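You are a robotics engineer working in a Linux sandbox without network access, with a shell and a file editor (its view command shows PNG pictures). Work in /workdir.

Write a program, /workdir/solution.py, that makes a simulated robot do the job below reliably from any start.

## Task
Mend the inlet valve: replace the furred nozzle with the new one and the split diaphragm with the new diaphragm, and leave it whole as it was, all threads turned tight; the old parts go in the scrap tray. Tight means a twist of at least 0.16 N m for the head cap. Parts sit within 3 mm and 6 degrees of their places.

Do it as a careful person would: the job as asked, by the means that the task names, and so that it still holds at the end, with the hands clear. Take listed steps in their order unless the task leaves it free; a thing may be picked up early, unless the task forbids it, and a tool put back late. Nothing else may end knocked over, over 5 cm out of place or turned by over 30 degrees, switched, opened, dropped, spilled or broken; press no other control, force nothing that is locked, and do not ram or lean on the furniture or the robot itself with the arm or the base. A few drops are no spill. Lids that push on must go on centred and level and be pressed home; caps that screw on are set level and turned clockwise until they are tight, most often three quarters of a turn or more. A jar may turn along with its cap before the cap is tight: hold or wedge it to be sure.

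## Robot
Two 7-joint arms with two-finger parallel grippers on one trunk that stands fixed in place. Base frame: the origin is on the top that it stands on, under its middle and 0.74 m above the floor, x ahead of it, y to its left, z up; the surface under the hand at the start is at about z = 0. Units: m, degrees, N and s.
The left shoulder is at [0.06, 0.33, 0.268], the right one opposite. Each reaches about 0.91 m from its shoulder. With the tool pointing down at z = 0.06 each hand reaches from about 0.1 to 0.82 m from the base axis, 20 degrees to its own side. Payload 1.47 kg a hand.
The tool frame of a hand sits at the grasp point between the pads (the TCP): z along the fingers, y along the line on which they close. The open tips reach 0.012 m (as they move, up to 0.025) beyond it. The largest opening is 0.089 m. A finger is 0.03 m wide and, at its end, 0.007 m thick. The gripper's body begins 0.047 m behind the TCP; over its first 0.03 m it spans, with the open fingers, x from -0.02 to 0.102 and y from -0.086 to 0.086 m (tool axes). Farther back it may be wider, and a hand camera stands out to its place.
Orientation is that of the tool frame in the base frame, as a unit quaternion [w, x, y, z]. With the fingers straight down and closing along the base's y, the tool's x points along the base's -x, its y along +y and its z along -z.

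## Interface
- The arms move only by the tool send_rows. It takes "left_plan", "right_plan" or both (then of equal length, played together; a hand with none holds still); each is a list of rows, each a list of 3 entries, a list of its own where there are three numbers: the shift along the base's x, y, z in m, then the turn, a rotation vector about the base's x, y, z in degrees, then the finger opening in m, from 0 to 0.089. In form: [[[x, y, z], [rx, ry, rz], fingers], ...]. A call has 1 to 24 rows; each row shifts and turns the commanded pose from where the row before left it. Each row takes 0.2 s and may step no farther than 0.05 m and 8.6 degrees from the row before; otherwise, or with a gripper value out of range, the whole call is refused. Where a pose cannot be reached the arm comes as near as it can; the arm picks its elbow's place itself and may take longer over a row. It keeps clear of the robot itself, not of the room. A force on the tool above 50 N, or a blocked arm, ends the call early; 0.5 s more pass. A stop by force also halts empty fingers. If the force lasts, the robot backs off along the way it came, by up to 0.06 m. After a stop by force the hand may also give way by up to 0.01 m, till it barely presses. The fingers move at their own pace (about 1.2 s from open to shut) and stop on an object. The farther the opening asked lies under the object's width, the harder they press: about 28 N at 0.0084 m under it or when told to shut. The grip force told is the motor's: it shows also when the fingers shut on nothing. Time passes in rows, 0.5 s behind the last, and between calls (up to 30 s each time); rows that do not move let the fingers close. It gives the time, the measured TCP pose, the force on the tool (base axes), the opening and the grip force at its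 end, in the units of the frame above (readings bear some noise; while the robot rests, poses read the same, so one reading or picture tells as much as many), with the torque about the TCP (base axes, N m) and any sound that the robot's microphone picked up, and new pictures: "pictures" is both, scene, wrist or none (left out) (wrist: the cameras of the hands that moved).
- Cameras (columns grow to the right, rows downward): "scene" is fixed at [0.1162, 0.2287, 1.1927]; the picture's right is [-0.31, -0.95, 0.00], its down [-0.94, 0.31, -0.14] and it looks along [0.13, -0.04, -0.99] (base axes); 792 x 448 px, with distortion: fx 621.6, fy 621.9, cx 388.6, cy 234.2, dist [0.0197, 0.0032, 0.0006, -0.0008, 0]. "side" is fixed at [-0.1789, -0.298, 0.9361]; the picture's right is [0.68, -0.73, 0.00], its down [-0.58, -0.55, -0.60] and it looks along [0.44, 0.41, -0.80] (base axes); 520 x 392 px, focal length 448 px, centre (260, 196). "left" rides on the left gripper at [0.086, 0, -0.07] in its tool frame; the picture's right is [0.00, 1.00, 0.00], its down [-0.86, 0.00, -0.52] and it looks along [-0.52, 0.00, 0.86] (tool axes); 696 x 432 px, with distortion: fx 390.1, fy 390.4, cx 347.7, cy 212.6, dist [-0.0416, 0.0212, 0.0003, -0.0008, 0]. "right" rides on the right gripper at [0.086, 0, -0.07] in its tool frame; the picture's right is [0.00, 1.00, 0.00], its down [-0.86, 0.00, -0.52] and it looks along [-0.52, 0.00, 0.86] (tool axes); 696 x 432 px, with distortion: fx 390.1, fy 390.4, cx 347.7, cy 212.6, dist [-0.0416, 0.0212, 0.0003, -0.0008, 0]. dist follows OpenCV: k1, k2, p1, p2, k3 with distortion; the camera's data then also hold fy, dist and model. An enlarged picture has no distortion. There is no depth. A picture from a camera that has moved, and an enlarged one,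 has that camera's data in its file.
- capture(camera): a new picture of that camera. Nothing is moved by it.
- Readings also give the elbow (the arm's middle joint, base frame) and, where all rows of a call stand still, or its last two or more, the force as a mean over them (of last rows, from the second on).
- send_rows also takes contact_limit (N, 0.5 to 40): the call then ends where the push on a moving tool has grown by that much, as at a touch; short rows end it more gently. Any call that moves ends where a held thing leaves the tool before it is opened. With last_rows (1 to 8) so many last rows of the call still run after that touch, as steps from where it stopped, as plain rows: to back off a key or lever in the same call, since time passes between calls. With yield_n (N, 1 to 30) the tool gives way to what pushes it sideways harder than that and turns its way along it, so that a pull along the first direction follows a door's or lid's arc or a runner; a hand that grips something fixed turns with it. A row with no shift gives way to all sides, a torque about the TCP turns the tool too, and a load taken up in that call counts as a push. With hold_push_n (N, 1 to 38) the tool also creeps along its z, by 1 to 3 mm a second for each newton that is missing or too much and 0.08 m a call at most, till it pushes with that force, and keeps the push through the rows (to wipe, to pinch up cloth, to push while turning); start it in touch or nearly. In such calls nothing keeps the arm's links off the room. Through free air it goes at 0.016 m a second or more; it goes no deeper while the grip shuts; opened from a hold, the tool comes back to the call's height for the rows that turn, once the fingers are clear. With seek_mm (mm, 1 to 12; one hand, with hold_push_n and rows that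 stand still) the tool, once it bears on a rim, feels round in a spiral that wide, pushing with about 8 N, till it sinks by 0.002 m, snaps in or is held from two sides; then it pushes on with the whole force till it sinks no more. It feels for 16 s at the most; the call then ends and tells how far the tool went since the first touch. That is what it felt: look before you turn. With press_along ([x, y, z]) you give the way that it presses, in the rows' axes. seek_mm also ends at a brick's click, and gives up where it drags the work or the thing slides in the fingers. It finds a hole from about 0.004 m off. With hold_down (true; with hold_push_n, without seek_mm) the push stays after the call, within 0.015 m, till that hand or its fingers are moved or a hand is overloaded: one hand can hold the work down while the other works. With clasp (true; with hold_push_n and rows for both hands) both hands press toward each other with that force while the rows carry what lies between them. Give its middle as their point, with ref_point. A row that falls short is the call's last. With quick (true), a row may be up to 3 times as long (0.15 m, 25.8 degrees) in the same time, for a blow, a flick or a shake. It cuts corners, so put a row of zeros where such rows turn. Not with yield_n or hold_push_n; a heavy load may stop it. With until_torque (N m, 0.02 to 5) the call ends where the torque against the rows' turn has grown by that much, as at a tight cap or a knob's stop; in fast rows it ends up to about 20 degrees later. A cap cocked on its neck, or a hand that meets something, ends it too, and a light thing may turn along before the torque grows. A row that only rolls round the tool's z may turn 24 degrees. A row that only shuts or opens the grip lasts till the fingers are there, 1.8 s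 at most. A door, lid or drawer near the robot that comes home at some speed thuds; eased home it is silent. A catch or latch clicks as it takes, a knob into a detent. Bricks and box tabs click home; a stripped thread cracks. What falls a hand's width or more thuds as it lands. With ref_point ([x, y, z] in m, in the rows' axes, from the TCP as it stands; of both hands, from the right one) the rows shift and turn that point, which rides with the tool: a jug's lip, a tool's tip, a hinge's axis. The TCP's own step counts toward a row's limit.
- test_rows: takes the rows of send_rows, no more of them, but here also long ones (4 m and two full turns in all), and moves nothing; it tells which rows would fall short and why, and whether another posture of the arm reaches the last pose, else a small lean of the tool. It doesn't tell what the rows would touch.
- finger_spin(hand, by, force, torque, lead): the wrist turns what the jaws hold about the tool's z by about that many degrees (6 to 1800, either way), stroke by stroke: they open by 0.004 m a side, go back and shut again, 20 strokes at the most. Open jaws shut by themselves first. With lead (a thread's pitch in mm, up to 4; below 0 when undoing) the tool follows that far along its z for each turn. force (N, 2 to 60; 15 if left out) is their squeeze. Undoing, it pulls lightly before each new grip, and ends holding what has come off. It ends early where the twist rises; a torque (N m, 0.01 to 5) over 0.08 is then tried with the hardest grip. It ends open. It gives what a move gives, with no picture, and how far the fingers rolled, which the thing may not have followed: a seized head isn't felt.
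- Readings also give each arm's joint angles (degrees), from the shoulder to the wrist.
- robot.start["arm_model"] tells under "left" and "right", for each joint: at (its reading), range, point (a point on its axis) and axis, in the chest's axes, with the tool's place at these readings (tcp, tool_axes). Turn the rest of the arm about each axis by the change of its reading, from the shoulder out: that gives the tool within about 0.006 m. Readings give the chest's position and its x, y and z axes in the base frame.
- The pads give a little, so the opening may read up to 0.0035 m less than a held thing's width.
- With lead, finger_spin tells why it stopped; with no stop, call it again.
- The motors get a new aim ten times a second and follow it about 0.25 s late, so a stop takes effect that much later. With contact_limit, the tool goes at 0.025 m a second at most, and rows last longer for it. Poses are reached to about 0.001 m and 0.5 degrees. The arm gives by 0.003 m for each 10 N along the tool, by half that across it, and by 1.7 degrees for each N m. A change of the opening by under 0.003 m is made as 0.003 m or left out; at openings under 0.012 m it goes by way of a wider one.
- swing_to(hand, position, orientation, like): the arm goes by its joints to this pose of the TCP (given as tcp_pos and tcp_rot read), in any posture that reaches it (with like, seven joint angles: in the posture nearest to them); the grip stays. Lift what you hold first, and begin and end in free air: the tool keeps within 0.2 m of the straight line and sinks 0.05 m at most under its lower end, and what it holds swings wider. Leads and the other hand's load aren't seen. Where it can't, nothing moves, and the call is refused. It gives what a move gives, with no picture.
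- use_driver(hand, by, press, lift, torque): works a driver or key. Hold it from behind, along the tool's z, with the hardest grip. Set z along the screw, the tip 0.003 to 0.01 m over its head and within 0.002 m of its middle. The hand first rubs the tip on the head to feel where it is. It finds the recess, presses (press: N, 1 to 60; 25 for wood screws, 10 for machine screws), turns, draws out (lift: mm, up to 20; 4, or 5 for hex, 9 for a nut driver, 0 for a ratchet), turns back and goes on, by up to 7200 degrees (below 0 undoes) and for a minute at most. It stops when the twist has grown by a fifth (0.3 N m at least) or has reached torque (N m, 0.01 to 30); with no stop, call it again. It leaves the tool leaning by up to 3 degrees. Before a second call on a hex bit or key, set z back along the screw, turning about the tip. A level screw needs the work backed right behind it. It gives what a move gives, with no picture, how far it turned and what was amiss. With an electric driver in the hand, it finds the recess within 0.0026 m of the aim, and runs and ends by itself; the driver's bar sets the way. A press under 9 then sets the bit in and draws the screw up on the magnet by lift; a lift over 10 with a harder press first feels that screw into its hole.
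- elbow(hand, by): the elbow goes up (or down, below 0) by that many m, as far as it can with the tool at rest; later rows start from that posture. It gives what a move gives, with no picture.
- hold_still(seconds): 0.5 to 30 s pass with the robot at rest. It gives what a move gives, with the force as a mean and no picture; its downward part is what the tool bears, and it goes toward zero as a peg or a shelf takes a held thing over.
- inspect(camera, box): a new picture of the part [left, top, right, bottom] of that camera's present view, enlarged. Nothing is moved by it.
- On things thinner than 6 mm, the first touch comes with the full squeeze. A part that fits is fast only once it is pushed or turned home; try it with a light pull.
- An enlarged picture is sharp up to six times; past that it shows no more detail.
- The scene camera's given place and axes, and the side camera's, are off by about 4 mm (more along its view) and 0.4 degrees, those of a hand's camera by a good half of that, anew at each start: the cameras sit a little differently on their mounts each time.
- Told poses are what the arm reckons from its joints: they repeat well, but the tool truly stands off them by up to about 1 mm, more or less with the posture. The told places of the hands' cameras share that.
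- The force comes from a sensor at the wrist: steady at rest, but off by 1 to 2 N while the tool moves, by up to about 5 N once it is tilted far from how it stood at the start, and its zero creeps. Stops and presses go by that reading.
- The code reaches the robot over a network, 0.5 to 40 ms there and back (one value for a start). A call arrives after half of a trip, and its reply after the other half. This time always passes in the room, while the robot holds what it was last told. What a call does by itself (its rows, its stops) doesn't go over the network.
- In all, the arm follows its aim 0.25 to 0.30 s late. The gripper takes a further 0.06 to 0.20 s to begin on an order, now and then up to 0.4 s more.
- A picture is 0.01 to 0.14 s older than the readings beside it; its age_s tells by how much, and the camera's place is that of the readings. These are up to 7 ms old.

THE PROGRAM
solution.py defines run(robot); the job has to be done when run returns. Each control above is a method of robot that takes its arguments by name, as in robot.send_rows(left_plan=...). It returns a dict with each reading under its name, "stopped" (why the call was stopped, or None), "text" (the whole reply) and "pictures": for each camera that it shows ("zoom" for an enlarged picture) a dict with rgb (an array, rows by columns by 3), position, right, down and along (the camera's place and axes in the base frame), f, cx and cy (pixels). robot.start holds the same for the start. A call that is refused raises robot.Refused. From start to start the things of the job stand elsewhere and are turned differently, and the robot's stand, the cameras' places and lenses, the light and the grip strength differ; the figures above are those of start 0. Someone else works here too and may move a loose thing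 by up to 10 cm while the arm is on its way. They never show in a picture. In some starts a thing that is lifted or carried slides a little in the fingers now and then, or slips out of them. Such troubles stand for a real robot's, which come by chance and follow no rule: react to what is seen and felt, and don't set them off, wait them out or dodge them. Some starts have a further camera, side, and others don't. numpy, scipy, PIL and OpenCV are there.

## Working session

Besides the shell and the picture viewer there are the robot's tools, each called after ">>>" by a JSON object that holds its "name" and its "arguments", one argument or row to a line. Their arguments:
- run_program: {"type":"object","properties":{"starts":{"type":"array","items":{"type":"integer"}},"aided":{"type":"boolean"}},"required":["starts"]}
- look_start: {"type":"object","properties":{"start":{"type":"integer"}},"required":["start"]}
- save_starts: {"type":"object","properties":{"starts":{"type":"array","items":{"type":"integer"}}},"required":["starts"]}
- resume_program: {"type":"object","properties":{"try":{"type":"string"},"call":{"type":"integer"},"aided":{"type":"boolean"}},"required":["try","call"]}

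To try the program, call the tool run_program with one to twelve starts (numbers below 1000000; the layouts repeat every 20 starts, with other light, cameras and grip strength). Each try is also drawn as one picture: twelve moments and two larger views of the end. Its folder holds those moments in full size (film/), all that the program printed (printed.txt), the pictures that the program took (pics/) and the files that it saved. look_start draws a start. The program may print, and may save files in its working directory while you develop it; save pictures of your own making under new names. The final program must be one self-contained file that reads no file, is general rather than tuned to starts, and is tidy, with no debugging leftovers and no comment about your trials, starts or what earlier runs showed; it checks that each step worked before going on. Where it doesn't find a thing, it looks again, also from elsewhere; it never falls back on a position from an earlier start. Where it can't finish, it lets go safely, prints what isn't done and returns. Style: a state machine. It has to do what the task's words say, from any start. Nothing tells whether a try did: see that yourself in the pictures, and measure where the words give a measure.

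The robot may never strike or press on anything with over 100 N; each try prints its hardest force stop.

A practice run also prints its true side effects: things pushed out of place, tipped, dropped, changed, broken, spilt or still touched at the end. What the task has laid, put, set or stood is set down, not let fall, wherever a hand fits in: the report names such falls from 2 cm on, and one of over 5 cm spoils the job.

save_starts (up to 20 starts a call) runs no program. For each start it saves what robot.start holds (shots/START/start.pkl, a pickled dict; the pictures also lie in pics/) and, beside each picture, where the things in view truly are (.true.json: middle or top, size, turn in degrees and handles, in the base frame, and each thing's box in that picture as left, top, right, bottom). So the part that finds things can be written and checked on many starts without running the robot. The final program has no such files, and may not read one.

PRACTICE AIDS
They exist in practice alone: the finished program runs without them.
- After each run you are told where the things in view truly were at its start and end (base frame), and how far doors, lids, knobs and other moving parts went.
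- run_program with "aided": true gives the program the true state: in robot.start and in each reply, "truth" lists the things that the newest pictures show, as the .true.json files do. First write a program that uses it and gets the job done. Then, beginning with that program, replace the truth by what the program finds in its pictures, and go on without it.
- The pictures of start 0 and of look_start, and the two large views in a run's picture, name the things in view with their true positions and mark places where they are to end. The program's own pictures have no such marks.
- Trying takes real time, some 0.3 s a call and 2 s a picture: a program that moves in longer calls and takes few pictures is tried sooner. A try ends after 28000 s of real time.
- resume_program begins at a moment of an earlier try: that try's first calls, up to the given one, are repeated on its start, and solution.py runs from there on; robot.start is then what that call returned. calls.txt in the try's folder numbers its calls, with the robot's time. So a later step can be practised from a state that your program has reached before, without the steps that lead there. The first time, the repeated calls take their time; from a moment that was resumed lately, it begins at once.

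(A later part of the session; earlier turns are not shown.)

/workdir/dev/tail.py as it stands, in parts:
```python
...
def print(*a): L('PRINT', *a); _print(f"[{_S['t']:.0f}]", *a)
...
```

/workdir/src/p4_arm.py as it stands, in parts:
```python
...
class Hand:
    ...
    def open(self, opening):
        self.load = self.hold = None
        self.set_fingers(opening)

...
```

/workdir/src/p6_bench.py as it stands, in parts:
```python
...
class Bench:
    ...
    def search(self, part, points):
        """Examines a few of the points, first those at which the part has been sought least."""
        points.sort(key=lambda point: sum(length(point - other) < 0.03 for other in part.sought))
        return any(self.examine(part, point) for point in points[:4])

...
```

View /workdir/runs/022_start111/film.png

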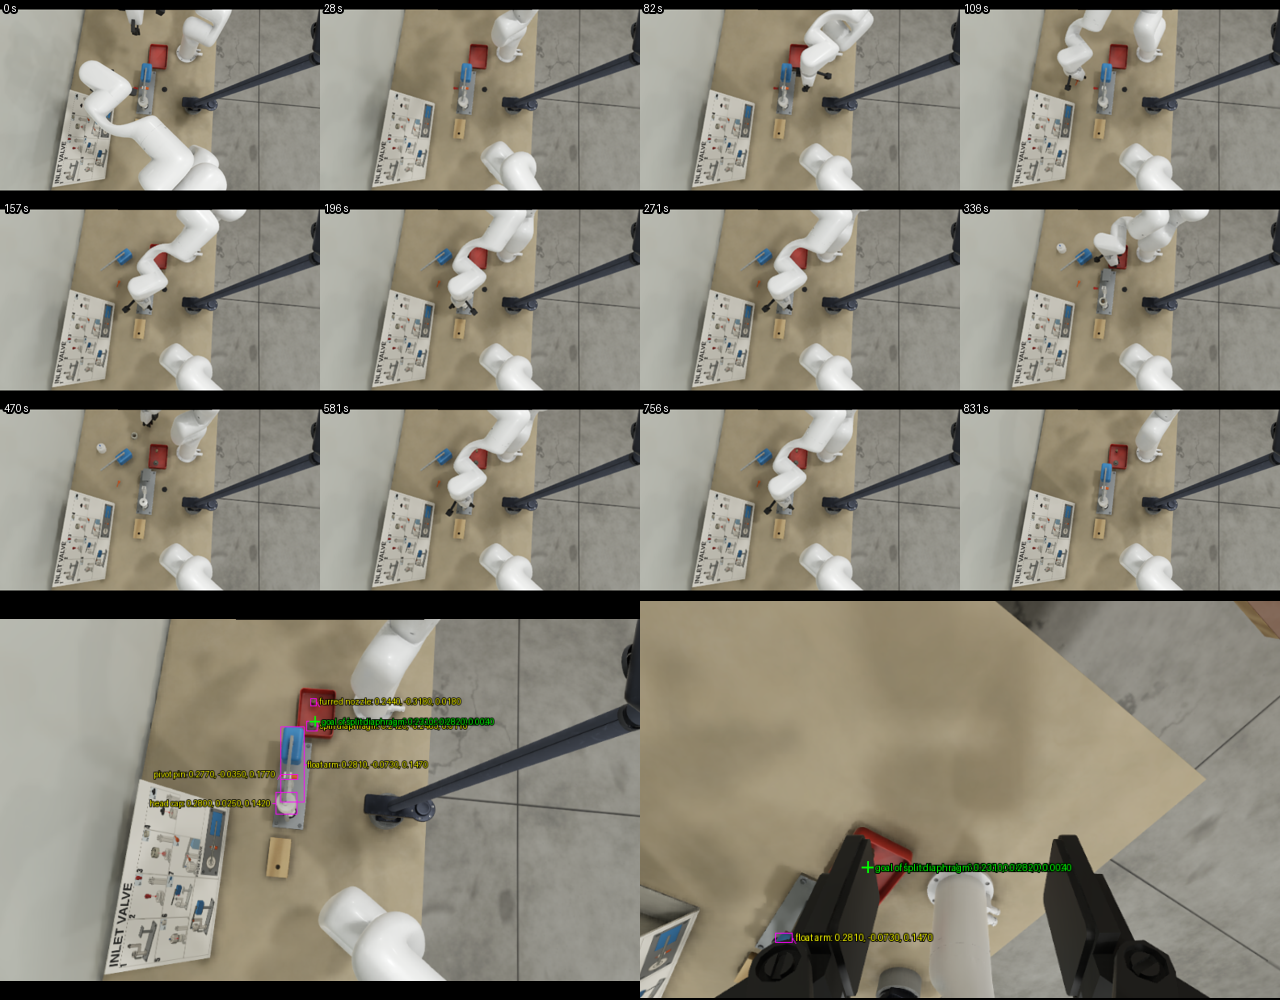

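```bash
cd /workdir; cat dev/m2.py; ls runs/022_start109/pics | grep png | tail -32 | tr '\n' ' '; echo; grep -n "" runs/022_start109/calls.txt | tail -3; grep -c "" runs/022_start109/printed.txt
```

```text
import sys, cv2, numpy as np, glob
# usage: m2.py cols scale glob1 glob2 ...
cols=int(sys.argv[1]); sc=float(sys.argv[2]); ims=[]
for g in sys.argv[3:]:
    for f in sorted(glob.glob(g)):
        im=cv2.resize(cv2.imread(f),(int(696*sc),int(432*sc)),interpolation=cv2.INTER_AREA)
        cv2.putText(im,f.replace('runs/','').replace('/pics','').replace('.png','')[-30:],(3,12),0,0.4,(0,255,255),1); ims.append(im)
while len(ims)%cols: ims.append(ims[0]*0)
cv2.imwrite('/tmp/a.png',np.vstack([np.hstack(ims[i:i+cols]) for i in range(0,len(ims),cols)]))
390_zoom.png 513_right.png 521_zoom.png 522_right.png 526_right.png 531_right.png 535_zoom.png 540_zoom.png 549_zoom.png 550_zoom.png 554_zoom.png 565_zoom.png 571_zoom.png 575_zoom.png 584_zoom.png 585_zoom.png 589_zoom.png 600_zoom.png 606_zoom.png 610_right.png 618_right.png 625_right.png 629_right.png 637_zoom.png 638_right.png 644_right.png 648_zoom.png 657_zoom.png 658_zoom.png 666_zoom.png 670_zoom.png 674_right.png 
622:622 984.4 s capture
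623:623 990.0 s send_rows
624:624 991.5 s send_rows
3
```

```bash
cd /workdir; python3 dev/m2.py 4 0.5 runs/022_start109/pics/5[4-9]?_*.png runs/022_start109/pics/6??_*.png
```

```text
(no output)
```

View /tmp/a.png

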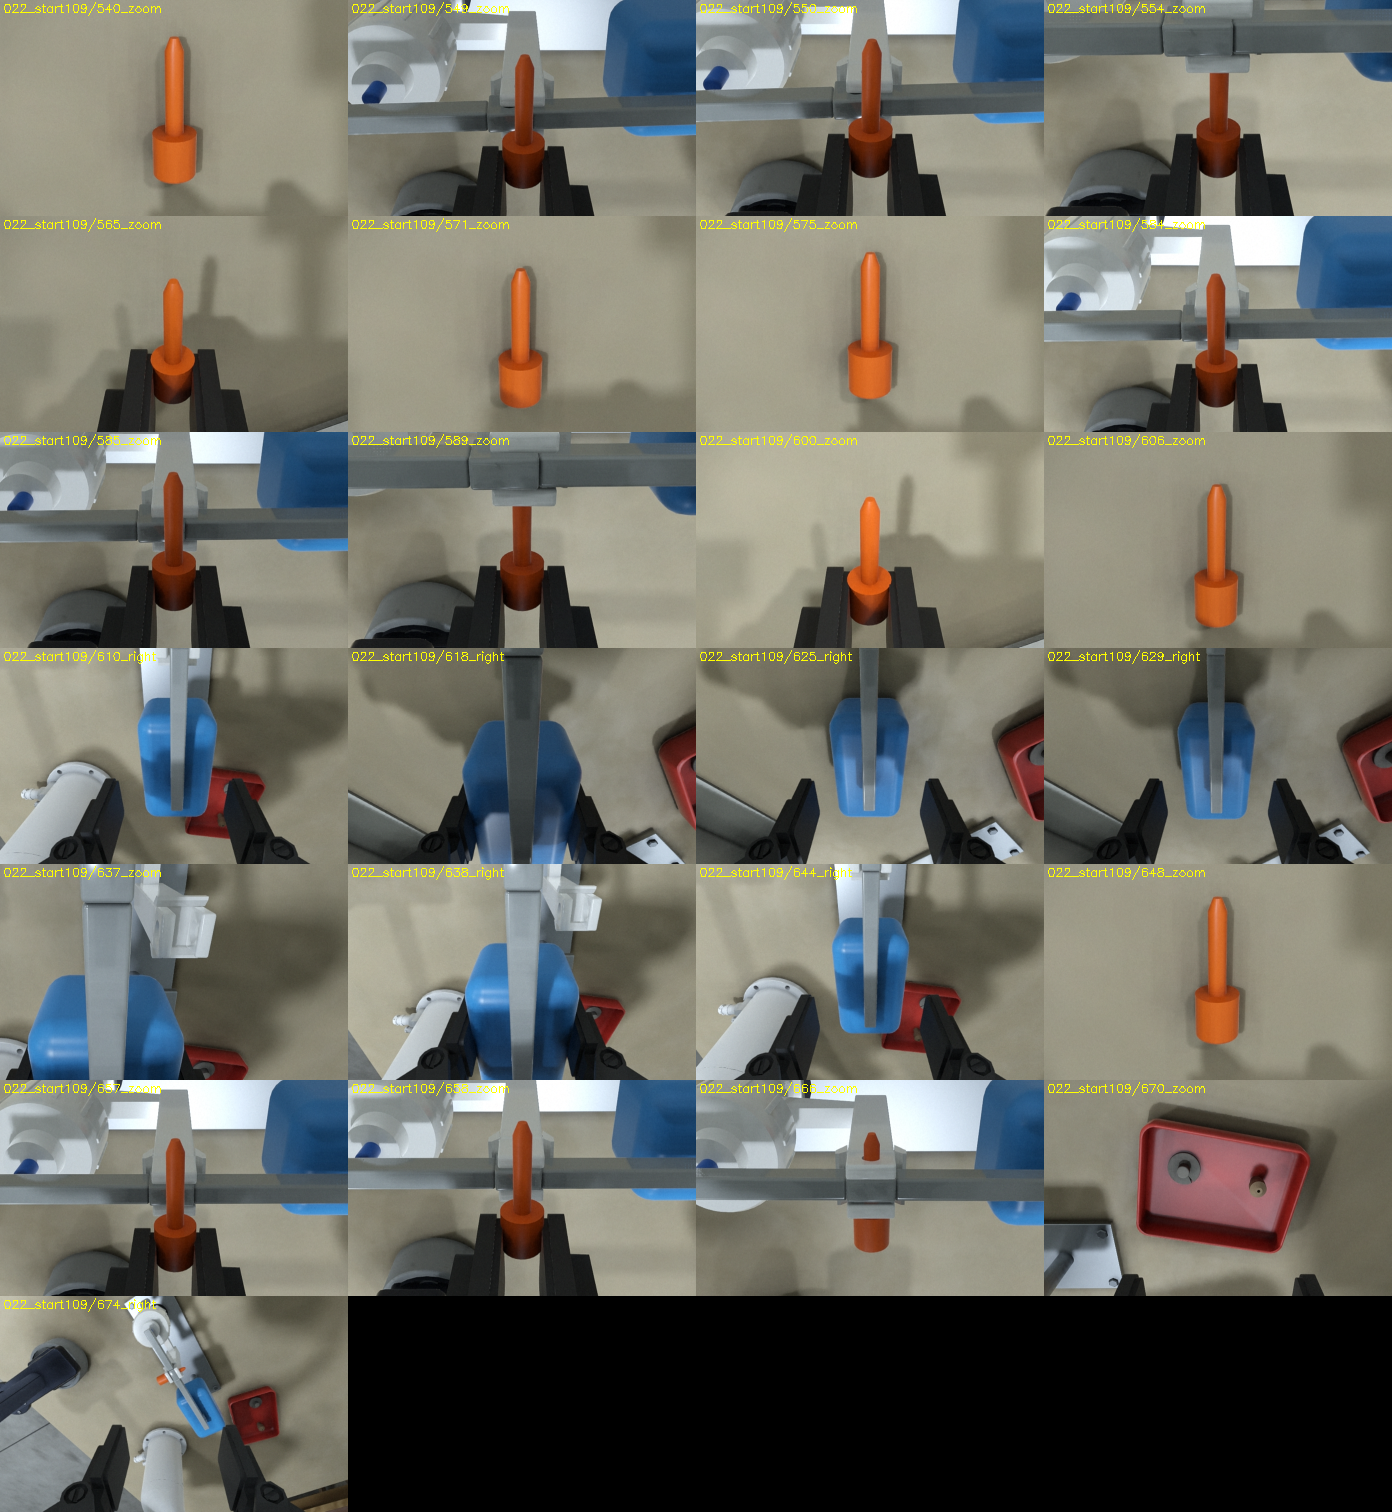

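```bash
cd /workdir; ls runs/022_start107/pics | grep png | tr '\n' ' '; echo; ls runs/022_start104/pics | grep png | tr '\n' ' '
```

```text
000_left.png 000_right.png 000_scene.png 000_side.png 010_left.png 014_left.png 019_left.png 027_right.png 031_right.png 036_right.png 041_zoom.png 046_zoom.png 054_zoom.png 059_zoom.png 064_zoom.png 074_zoom.png 081_zoom.png 086_left.png 097_left.png 104_left.png 109_zoom.png 212_zoom.png 220_left.png 227_zoom.png 235_zoom.png 244_right.png 245_zoom.png 251_zoom.png 255_zoom.png 264_zoom.png 270_zoom.png 275_zoom.png 284_right.png 285_zoom.png 292_zoom.png 296_zoom.png 304_zoom.png 305_zoom.png 312_zoom.png 316_zoom.png 325_zoom.png 326_zoom.png 333_zoom.png 341_zoom.png 349_zoom.png 350_zoom.png 356_zoom.png 361_zoom.png 365_zoom.png 372_zoom.png 379_zoom.png 386_zoom.png 396_zoom.png 402_zoom.png 406_zoom.png 416_zoom.png 417_zoom.png 423_zoom.png 427_zoom.png 436_zoom.png 437_left.png 444_zoom.png 448_zoom.png 573_left.png 582_zoom.png 583_left.png 590_left.png 594_zoom.png 602_zoom.png 603_zoom.png 610_zoom.png 617_zoom.png 621_right.png 
000_left.png 000_right.png 000_scene.png 000_side.png 010_left.png 014_left.png 019_left.png 027_right.png 031_right.png 036_right.png 041_zoom.png 046_zoom.png 052_zoom.png 057_zoom.png 062_zoom.png 073_zoom.png 080_zoom.png 085_right.png 094_right.png 101_right.png 106_zoom.png 209_zoom.png 219_right.png 225_zoom.png 230_zoom.png 239_right.png 240_zoom.png 247_zoom.png 251_zoom.png 261_zoom.png 268_zoom.png 273_zoom.png 283_right.png 284_zoom.png 290_zoom.png 294_zoom.png 298_right.png 303_zoom.png 307_zoom.png 312_zoom.png 320_zoom.png 327_zoom.png 337_right.png 341_zoom.png 346_zoom.png 350_zoom.png 358_zoom.png 365_zoom.png 369_zoom.png 377_zoom.png 378_zoom.png 385_zoom.png 390_zoom.png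 399_zoom.png 400_zoom.png 408_zoom.png 412_zoom.png 420_zoom.png 421_zoom.png 428_zoom.png 432_zoom.png 440_zoom.png 441_right.png 449_zoom.png 453_zoom.png 578_right.png 586_zoom.png 587_right.png 593_right.png 597_zoom.png 606_zoom.png 607_zoom.png 614_zoom.png 618_zoom.png 622_right.png 
```

```bash
cd /workdir; python3 dev/m2.py 4 0.5 runs/022_start107/pics/04?_*.png runs/022_start107/pics/05?_*.png runs/022_start107/pics/3[3-9]?_*.png runs/022_start107/pics/4[0-2]?_*.png; cp /tmp/a.png /tmp/b.png;  python3 dev/m2.py 4 0.4 runs/022_start104/pics/29?_*.png runs/022_start104/pics/3[0-8]?_*.png
```

```text
(no output)
```

View /tmp/b.png

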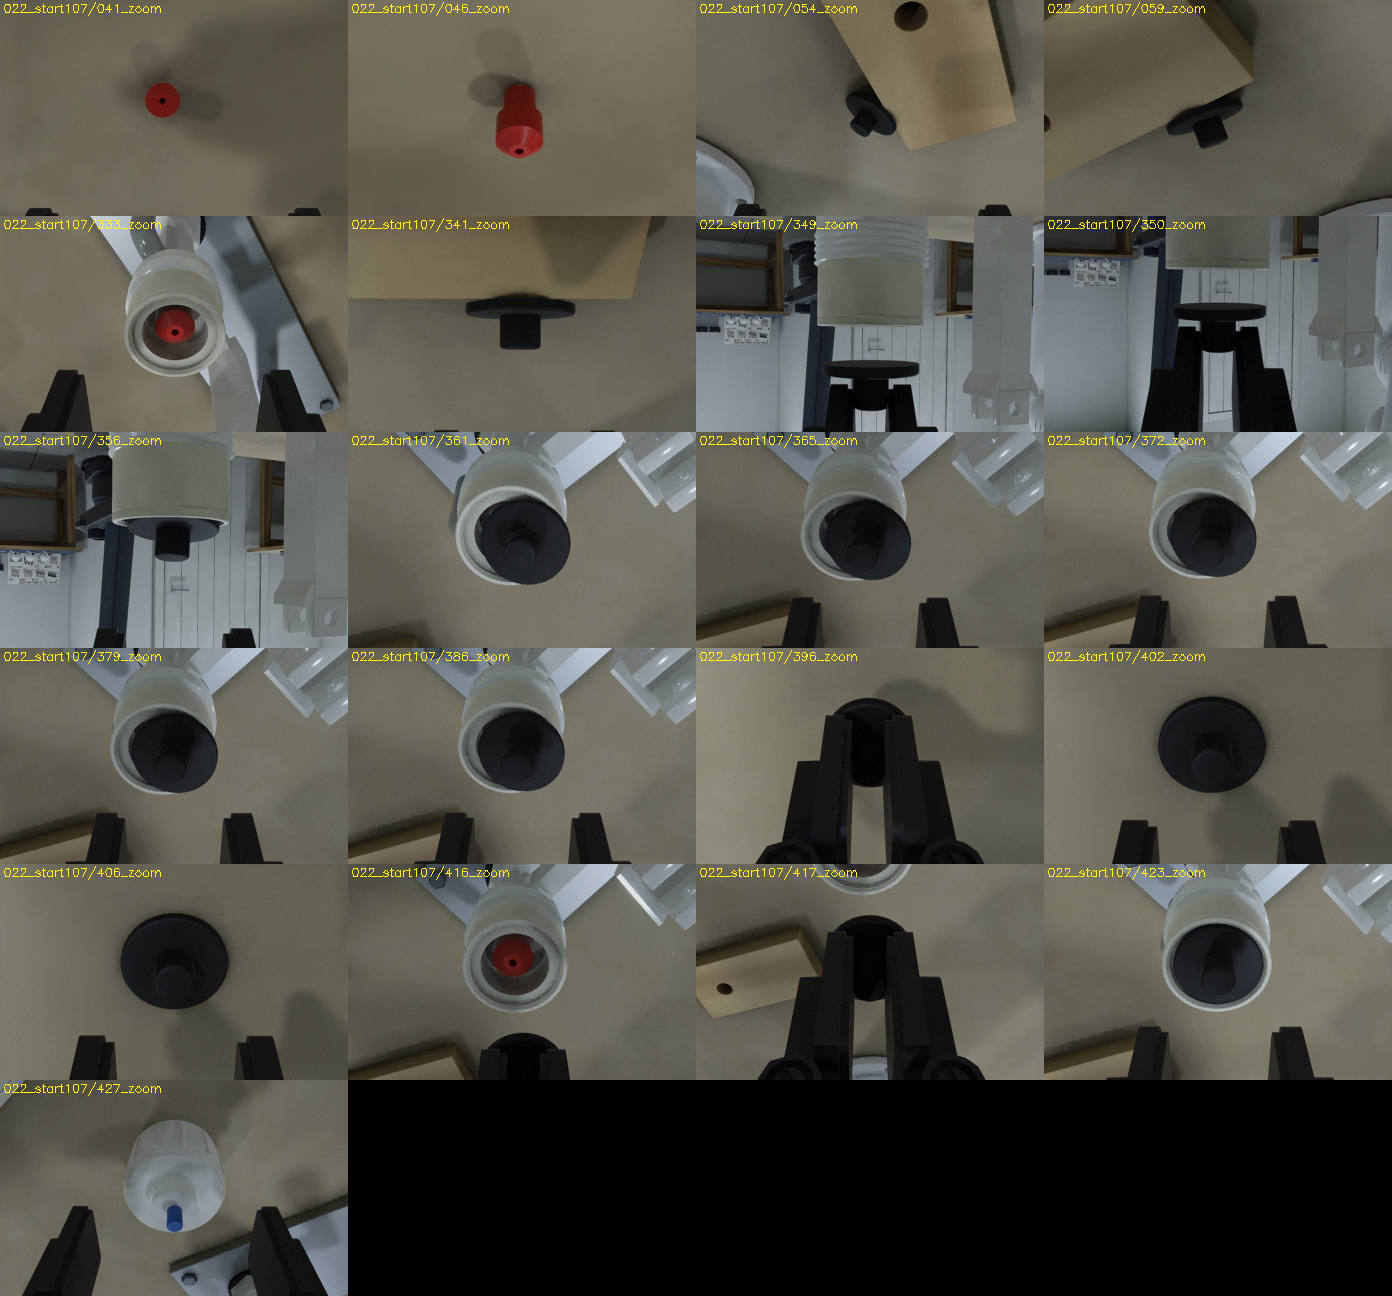

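View /tmp/a.png

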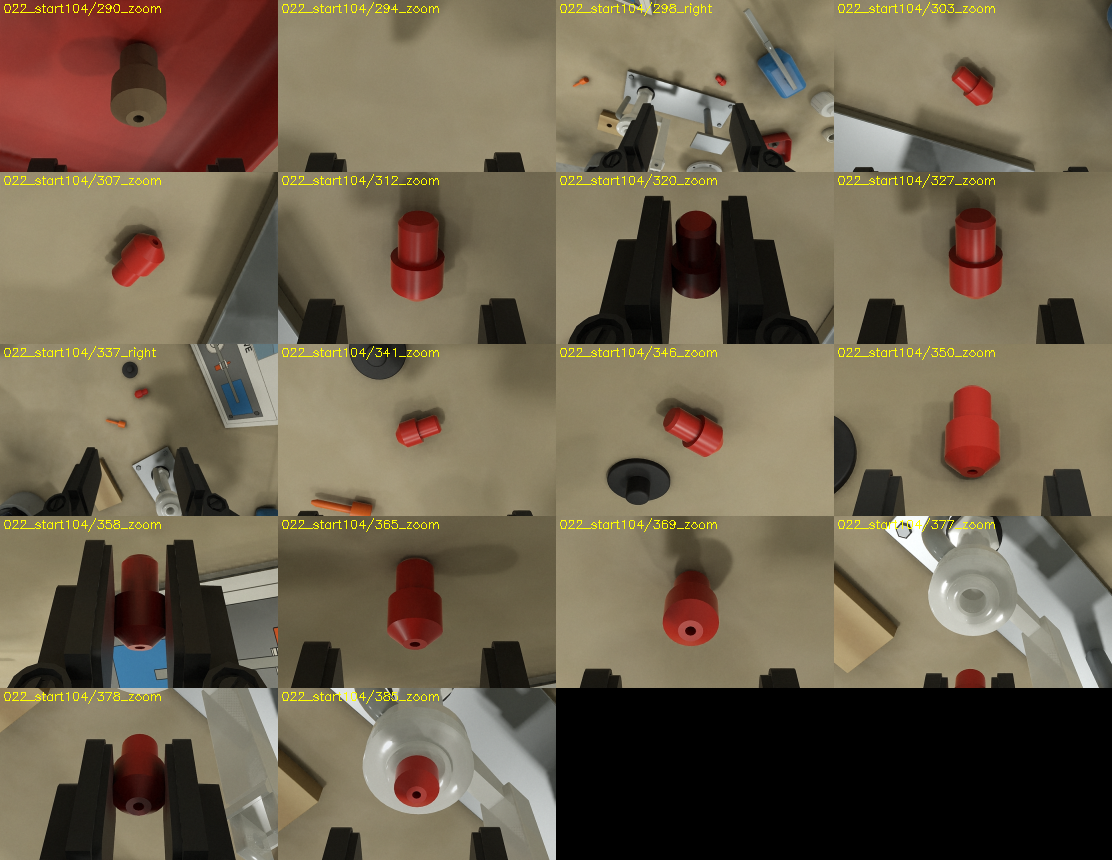

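```bash
cd /workdir; python3 - <<'E'
import glob,re,numpy as np
rows=[]
for r in sorted(glob.glob('runs/01[6-9]_*')+glob.glob('runs/020_*')):
    try: L=open(r+'/log.txt').read().split('\n')
    except: continue
    cur=None
    for l in L:
        m=re.search(r'== (\w+) (.*)',l)
        if m: cur=(m[1],m[2]); lean=None
        if cur and cur[0]=='FIT':
            m=re.search(r'place .*az,spin,lean=\[(.*?)\]',l)
            if m: v=[float(x) for x in m[1].split()]; lean=np.hypot(*v[2:])
            m=re.search(r'seated (.*?) (True|False) (SUSPECT)?.*err \[(.*?)\]',l)
            if m and lean is not None: rows.append((cur[1],round(lean),m[2]=='True' and not m[3],r[5:])); lean=None
            if 'does not go' in l and lean is not None: rows.append((cur[1],round(lean),False,r[5:]))
for n in sorted({r[0] for r in rows}):
    print(n, ' '.join(f"{l}{'' if ok else '!'+r}" for _,l,ok,r in sorted(x for x in rows if x[0]==n)))
E
cat dev/t35.py; cat dev/lib.py
```

```text
float arm 0!018_start26 0!018_start27 0!019_start33 0 0 0 0 0 0 0 0 0 0 0 0 0 0 0 0 0 0 0 0 0 0 0 0
head cap 0 0 0 0 0 0 0 0 0 0 0 0 0 0 0 0 0 0 0 0 0 0 0 15!017_start25 15 15 15
new diaphragm 0!017_start25 0!018_start31 0!018_start37 0!019_start47 0!020_start64 0!020_start69 0!020_start69 0 0 0 0 0 0 0 0 0 0 0 0 0 0 0 0 0 0 15 15 15 15 15 15 30 45!019_start59 60!018_start27 60!019_start47
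new nozzle 0!017_start25 0!017_start25 0 0 0 0 0 0 0 0 0 0 0 0 0 0 0 0 0 0 0 0 0 0 15 15 15 15 15 15 15 15 30
pivot pin 0!019_start33 0!019_start33 0!019_start33 0!019_start33 0!019_start33 0!019_start33 0 0 0 0 0 0 0 0 0 0 0 0 0 0 0 0 0 0 0 0 0 0
seat ring 0!020_start68 0 0 0 0 0 0 0 0 0 0 0 0 0 0 0 0 0 0 0 0 0 0 0 0 0 0 0 0 15 15 15 60 60 60
exec(open('/workdir/dev/lib.py').read())
# offline: plan the recovery from random dropped poses
rng=np.random.default_rng(int(sys.argv[1])); N=int(sys.argv[2])
keys=sys.argv[3:]
runs=[os.path.basename(r) for r in sorted(glob.glob('/workdir/runs/01[89]_*'))]
for i in range(N):
    key=keys[i%len(keys)]; run=runs[rng.integers(len(runs))]
    try: job=restore(run,key)
    except KeyError: continue
    b=job.bench; f=job.fitter; p=next(q for q in b.parts if key.endswith(q.name))
    if b.holder(p): continue
    V=b.valve.pose[:2,3]; other=b.tray.pose[:2,3] if p in b.scrap else p.pose[:2,3]
    p.fitted=False
    pl=b.planner(b.hands[0],p)
    for _ in range(200):
        rests=p.resting(p.kind.rests[1:] if p is not b.pin else p.kind.rests); rest=rests[rng.integers(len(rests))]
        xy=V+(other-V)*max(0,rng.uniform(-0.3,1))*float(os.environ.get('FAR',1))+rng.normal(0,0.05,2)+(0,-0.05)
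        lv=b.levels(np.r_[xy,0])[0]
        pose=shift(*xy,lv)@turn(Z,rng.uniform(0,360))@rest
        if pl.clearance(apply(raised(pose,0.0005),p.shape.skin(0.004)))>0: break
    p.pose=pose; t0=time.time(); out=[]
    d0=(xy-V)*1000
    for step in range(7):
        starts=Places(p.alike(p.pose))
        k=f.choose(p,starts,f.tray_places(p) if p in b.scrap else f.seat_places(p))
        if k: out.append(f'GO({k.hand.side[0]} {k.cost:.1f})'); break
        for n,pls in enumerate(f.table_places(p)):
            k=f.choose(p,starts,pls)
            if k: break
        if not k:
            h,ps=b.best_hand(lambda h: b.planner(h,p).push(p))
            if ps is None: out.append('STUCK'); break
            out.append(f'PUSH({h.side[0]} {heading((ps[1]-ps[0])[:3,3]):.0f} lean {angle(ps[0][:3,2],-Z):.0f})')
            p.pose=shift(*(ps[1]-ps[0])[:2,3]*0.85)@p.pose; p.pose=raised(p.pose,b.levels(p.middle)[0]-apply(p.pose,p.shape.corners)[:,2].min()); continue
        place,_=b.planner(k.hand,p).visit(pls,inverse(k.start)@k.tool,k.grip)
        out.append(f'{angle(place[:3,2],Z):.0f}[{n}]({k.hand.side[0]} {k.cost:.1f})')
        if p.settled(place,[0]) is None: place=shift(*apply(place,p.shape.middle)[:2])@turn(Z,heading(place[:3,0]))@p.resting(p.kind.rests[:1],[0])[0]
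        p.pose=place
    else: out.append('LOOP')
    print(run[-2:],p.name,f'tilt {angle(pose[:3,2],Z):.0f} hd {heading(pose[:3,2]):.0f} at',(xy*1000).round(),'rel',d0.round(),' '.join(out),f'{time.time()-t0:.0f}s',flush=True)
import sys, json, glob, pickle, time, os
import numpy as np, cv2
src=''.join(open(f).read() for f in sorted(glob.glob('/workdir/src/p[1-9]*.py')))
exec(compile(src,'solution','exec'),globals())
np.set_printoptions(precision=2,suppress=True,linewidth=170)
def pic(f):
    c=json.load(open(f[:-4]+'.json')); c['rgb']=cv2.imread(f)[:,:,::-1].copy(); return c
def load(run,n):
    return pic(glob.glob(f'/workdir/runs/{run}*/pics/{n:03d}_*.png')[0])
def draw(view,scene,sc=1.0,gamma=1.0,occ=None):
    im=(255*(view.rgb[:,:,::-1]/255.)**gamma).astype(np.uint8)
    im=cv2.resize(im,None,fx=sc,fy=sc,interpolation=cv2.INTER_CUBIC)
    for shape,pose in scene:
        m=apply(pose,shape.middle)
        try: p,_=shape.edges(apply(inverse(pose),view.eye),max(5/sc/view.scale(m),0.0002))
        except ValueError: continue
        p=apply(pose,p); ok=view.shows(p,scene if occ is None else occ)
        for u,v in (view.project(p[ok])+0.5)*sc-0.5:
            cv2.circle(im,(int(u*16),int(v*16)),10,(0,255,0),-1,cv2.LINE_AA,4)
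    return im
def mont(ims,cols,f='/tmp/a.png'):
    h=max(i.shape[0] for i in ims); w=max(i.shape[1] for i in ims)
    ims=[cv2.copyMakeBorder(i,0,h-i.shape[0],0,w-i.shape[1],0) for i in ims]
    while len(ims)%cols: ims.append(ims[0]*0)
    cv2.imwrite(f,np.vstack([np.hstack(ims[i:i+cols]) for i in range(0,len(ims),cols)]))
def rel(a,b):
    return np.r_[(b[:3,3]-a[:3,3])*1000,turn_between(a,b)]
def survey_dir(n): return f'/workdir/runs/{"011" if n<10 else "012"}_start{n}'
def truth(n):
    T={}
    for f in glob.glob(f'/workdir/shots/{n}/pics/*.true.json'):
        for t in json.load(open(f))['things']:
            if 'centre' in t or t['name'] not in T: T[t['name']]=t
    return T
NOM=shift(0.086,0,-0.070)@turn(Y,-31.13)@turn(Z,90)
TOLD={'left':shift(0.0857,0.0003,-0.0702)@turn(Y,-31.13)@turn(Z,90),'right':shift(0.0857,0.0003,-0.0707)@turn(Y,-31.13)@turn(Z,90)}
_m={}
def mount(n,h):
    if (n,h) not in _m:
        fs=sorted(glob.glob(f'{survey_dir(n)}/pics/*_{h}.png'))[:3]
        f=Fit(fingers(0.0888),np.eye(4),[View(pic(x),NOM) for x in fs],(8,8,8,.3,.3,.3))
        _m[n,h]=inverse(f.pose)@NOM
    return _m[n,h]
def cview(p,n,h,g=None):
    tcp=View(p).pose@inverse(TOLD[h])
    v=View(p,tcp@mount(n,h),[] if g is None else [(fingers(g),tcp)]); v.tcp=tcp
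    return v
def escore(view,shape,pose,scene,sig_mm):
    m=apply(pose,shape.middle); sc=view.scale(m)
    p,t=shape.edges(apply(inverse(pose),view.eye),max(4/sc,0.0005))
    if not len(p): return 0
    p,t=apply(pose,p),t@pose[:3,:3].T
    ok=view.shows(p,list(scene)+[(shape,pose)]); p,t=p[ok],t[ok]
    if len(p)<3: return 0
    px=view.project(p); a=unit(view.project(p+1e-4*t)-px); n=np.column_stack([-a[:,1],a[:,0]])
    d=np.column_stack([2*n[:,0]**2-1,2*n.prod(1)])
    s=max(0.8,sig_mm*MM*sc); o=np.arange(-np.ceil(3*s),np.ceil(3*s)+1)
    f=sample(view.edges,px[:,None]+o[:,None]*n[:,None])
    e=np.maximum(2*np.einsum('nmi,ni->nm',f,d)-np.hypot(f[...,0],f[...,1]),0)
    return (np.minimum((e*np.exp(-.5*(o/s)**2)).sum(1),0.8)-0.25).sum()
def tune(make,P,items,sweeps=((0.8,1.0),(0.4,0.4),(0.25,0.15)),slack=(2,2,2,.3,.3,.3),fixed=()):
    """items: list of [view,pose,scene]"""
    for sig,st in sweeps:
        for it in items:
            if slack: it[1]=Fit(make(**P),it[1],[it[0]],it[3] if len(it)>3 else slack,it[2]).pose
        for k in P:
            if k in fixed: continue
            vals=P[k]+st*np.arange(-3,4)
            sc=[sum(escore(it[0],make(**{**P,k:x}),it[1],it[2],sig) for it in items) for x in vals]
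            P[k]=round(float(vals[np.argmax(np.array(sc)-0.01*np.abs(np.arange(-3,4)))]),2)
        print(P,round(max(sc)),flush=True)
    return P
_truth=truth
def truth(n):
    T=_truth(n)
    for k,nm,x,y,a in ((0,'leaflet',.519,.473,-89),(0,'spares block',.267,.379,-100),(6,'leaflet',.521,.479,-74),(2,'spares block',.172,.263,-117),(4,'spares block',.198,-.029,-95),(5,'spares block',.267,.333,-66),(11,'spares block',.294,.161,-89),(12,'spares block',.305,.164,-81),(15,'spares block',.189,.075,-127),(16,'spares block',.233,.2,-63),(18,'spares block',.266,.246,-63)):
        if k==n: T[nm]={'centre':[x,y,0],'yaw':a}
    if 'centre' not in T['scrap tray']: T['scrap tray']['centre']=T['scrap tray']['top']
    return T
def tpose(t): return shift(*t['centre'][:2])@turn(Z,t['yaw'])
def sviews(n):
    out=[]
    for h in ('left','right'):
        for f in sorted(glob.glob(f'{survey_dir(n)}/pics/*_{h}.png'))[:3]: out.append(cview(pic(f),n,h,0.0888))
    return out

def tinted(vs):
    for grp in (vs[:len(vs)//2],vs[len(vs)//2:]):
        t=np.median(np.vstack([v.tones[v.unscreened][::7] for v in grp]),0)[:2]
        for v in grp: v.tint=t
    return vs

def _mk(enc):
    out=[]
    for n,d in enc:
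        o=object.__new__({'Box':Box,'Round':Round}[n]); o.__dict__.update(d); out.append(o)
    return Shape(*out)
class Rec:
    def __init__(s,run):
        s.d=sorted(glob.glob(f'/workdir/runs/{run}*'))[-1] if not run.startswith('/') else run
        s.f=pickle.load(open(s.d+'/fits.pkl','rb'))
        kf=s.d+'/keys.pkl'
        if not os.path.exists(kf): pickle.dump({int(cv2.imread(f).sum()):f for f in glob.glob(s.d+'/pics/*.png')},open(kf,'wb'))
        s.keys=pickle.load(open(kf,'rb'))
    def __getitem__(s,k):
        r=dict(s.f[k]); r['shape']=_mk(r['shape']); r['scene']=[(_mk(x),q) for x,q in r['scene']]
        r['views']=[View(pic(s.keys[v['key']]),v['pose'],[(_mk(x),q) for x,q in v['screen']],v['tint']) for v in r['views']]
        r['frame']=np.eye(4); r['frame'][:3,:3]=r['axes']
        return r
def show(r,pose=None,sc=0.6,gamma=0.7,tag=''):
    out=[]
    for v in r['views']:
        sp=[(r['shape'],r['pose'] if pose is None else pose)]
        im=draw(v,sp,sc,gamma,sp+r['scene']); cv2.putText(im,tag,(3,14),0,0.5,(0,255,255),1); out.append(im)
    return out
def restore(run,key):
    d=pickle.load(open(sorted(glob.glob(f'/workdir/runs/{run}*'))[-1]+'/snaps.pkl','rb'))[key]
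    class R: Refused=Trouble
    r=R(); r.start=d['start']; job=Job(r); b=job.bench; b.bare=d['bare']
    b.extent = np.percentile(PLAN[b.bare], (0.02, 99.98), axis=0)
    if len(d['things']) == 12: d['things'].insert(4, dict(pose=shift(b.extent[1, 0])))
    for t,x in zip(b.things+b.hands,d['things']+d['hands']): t.__dict__.update(x)
    for h in b.hands: h.pose=h.aim; h.load=next((p for p in b.parts if p.name==h.load),None)
    return job
```

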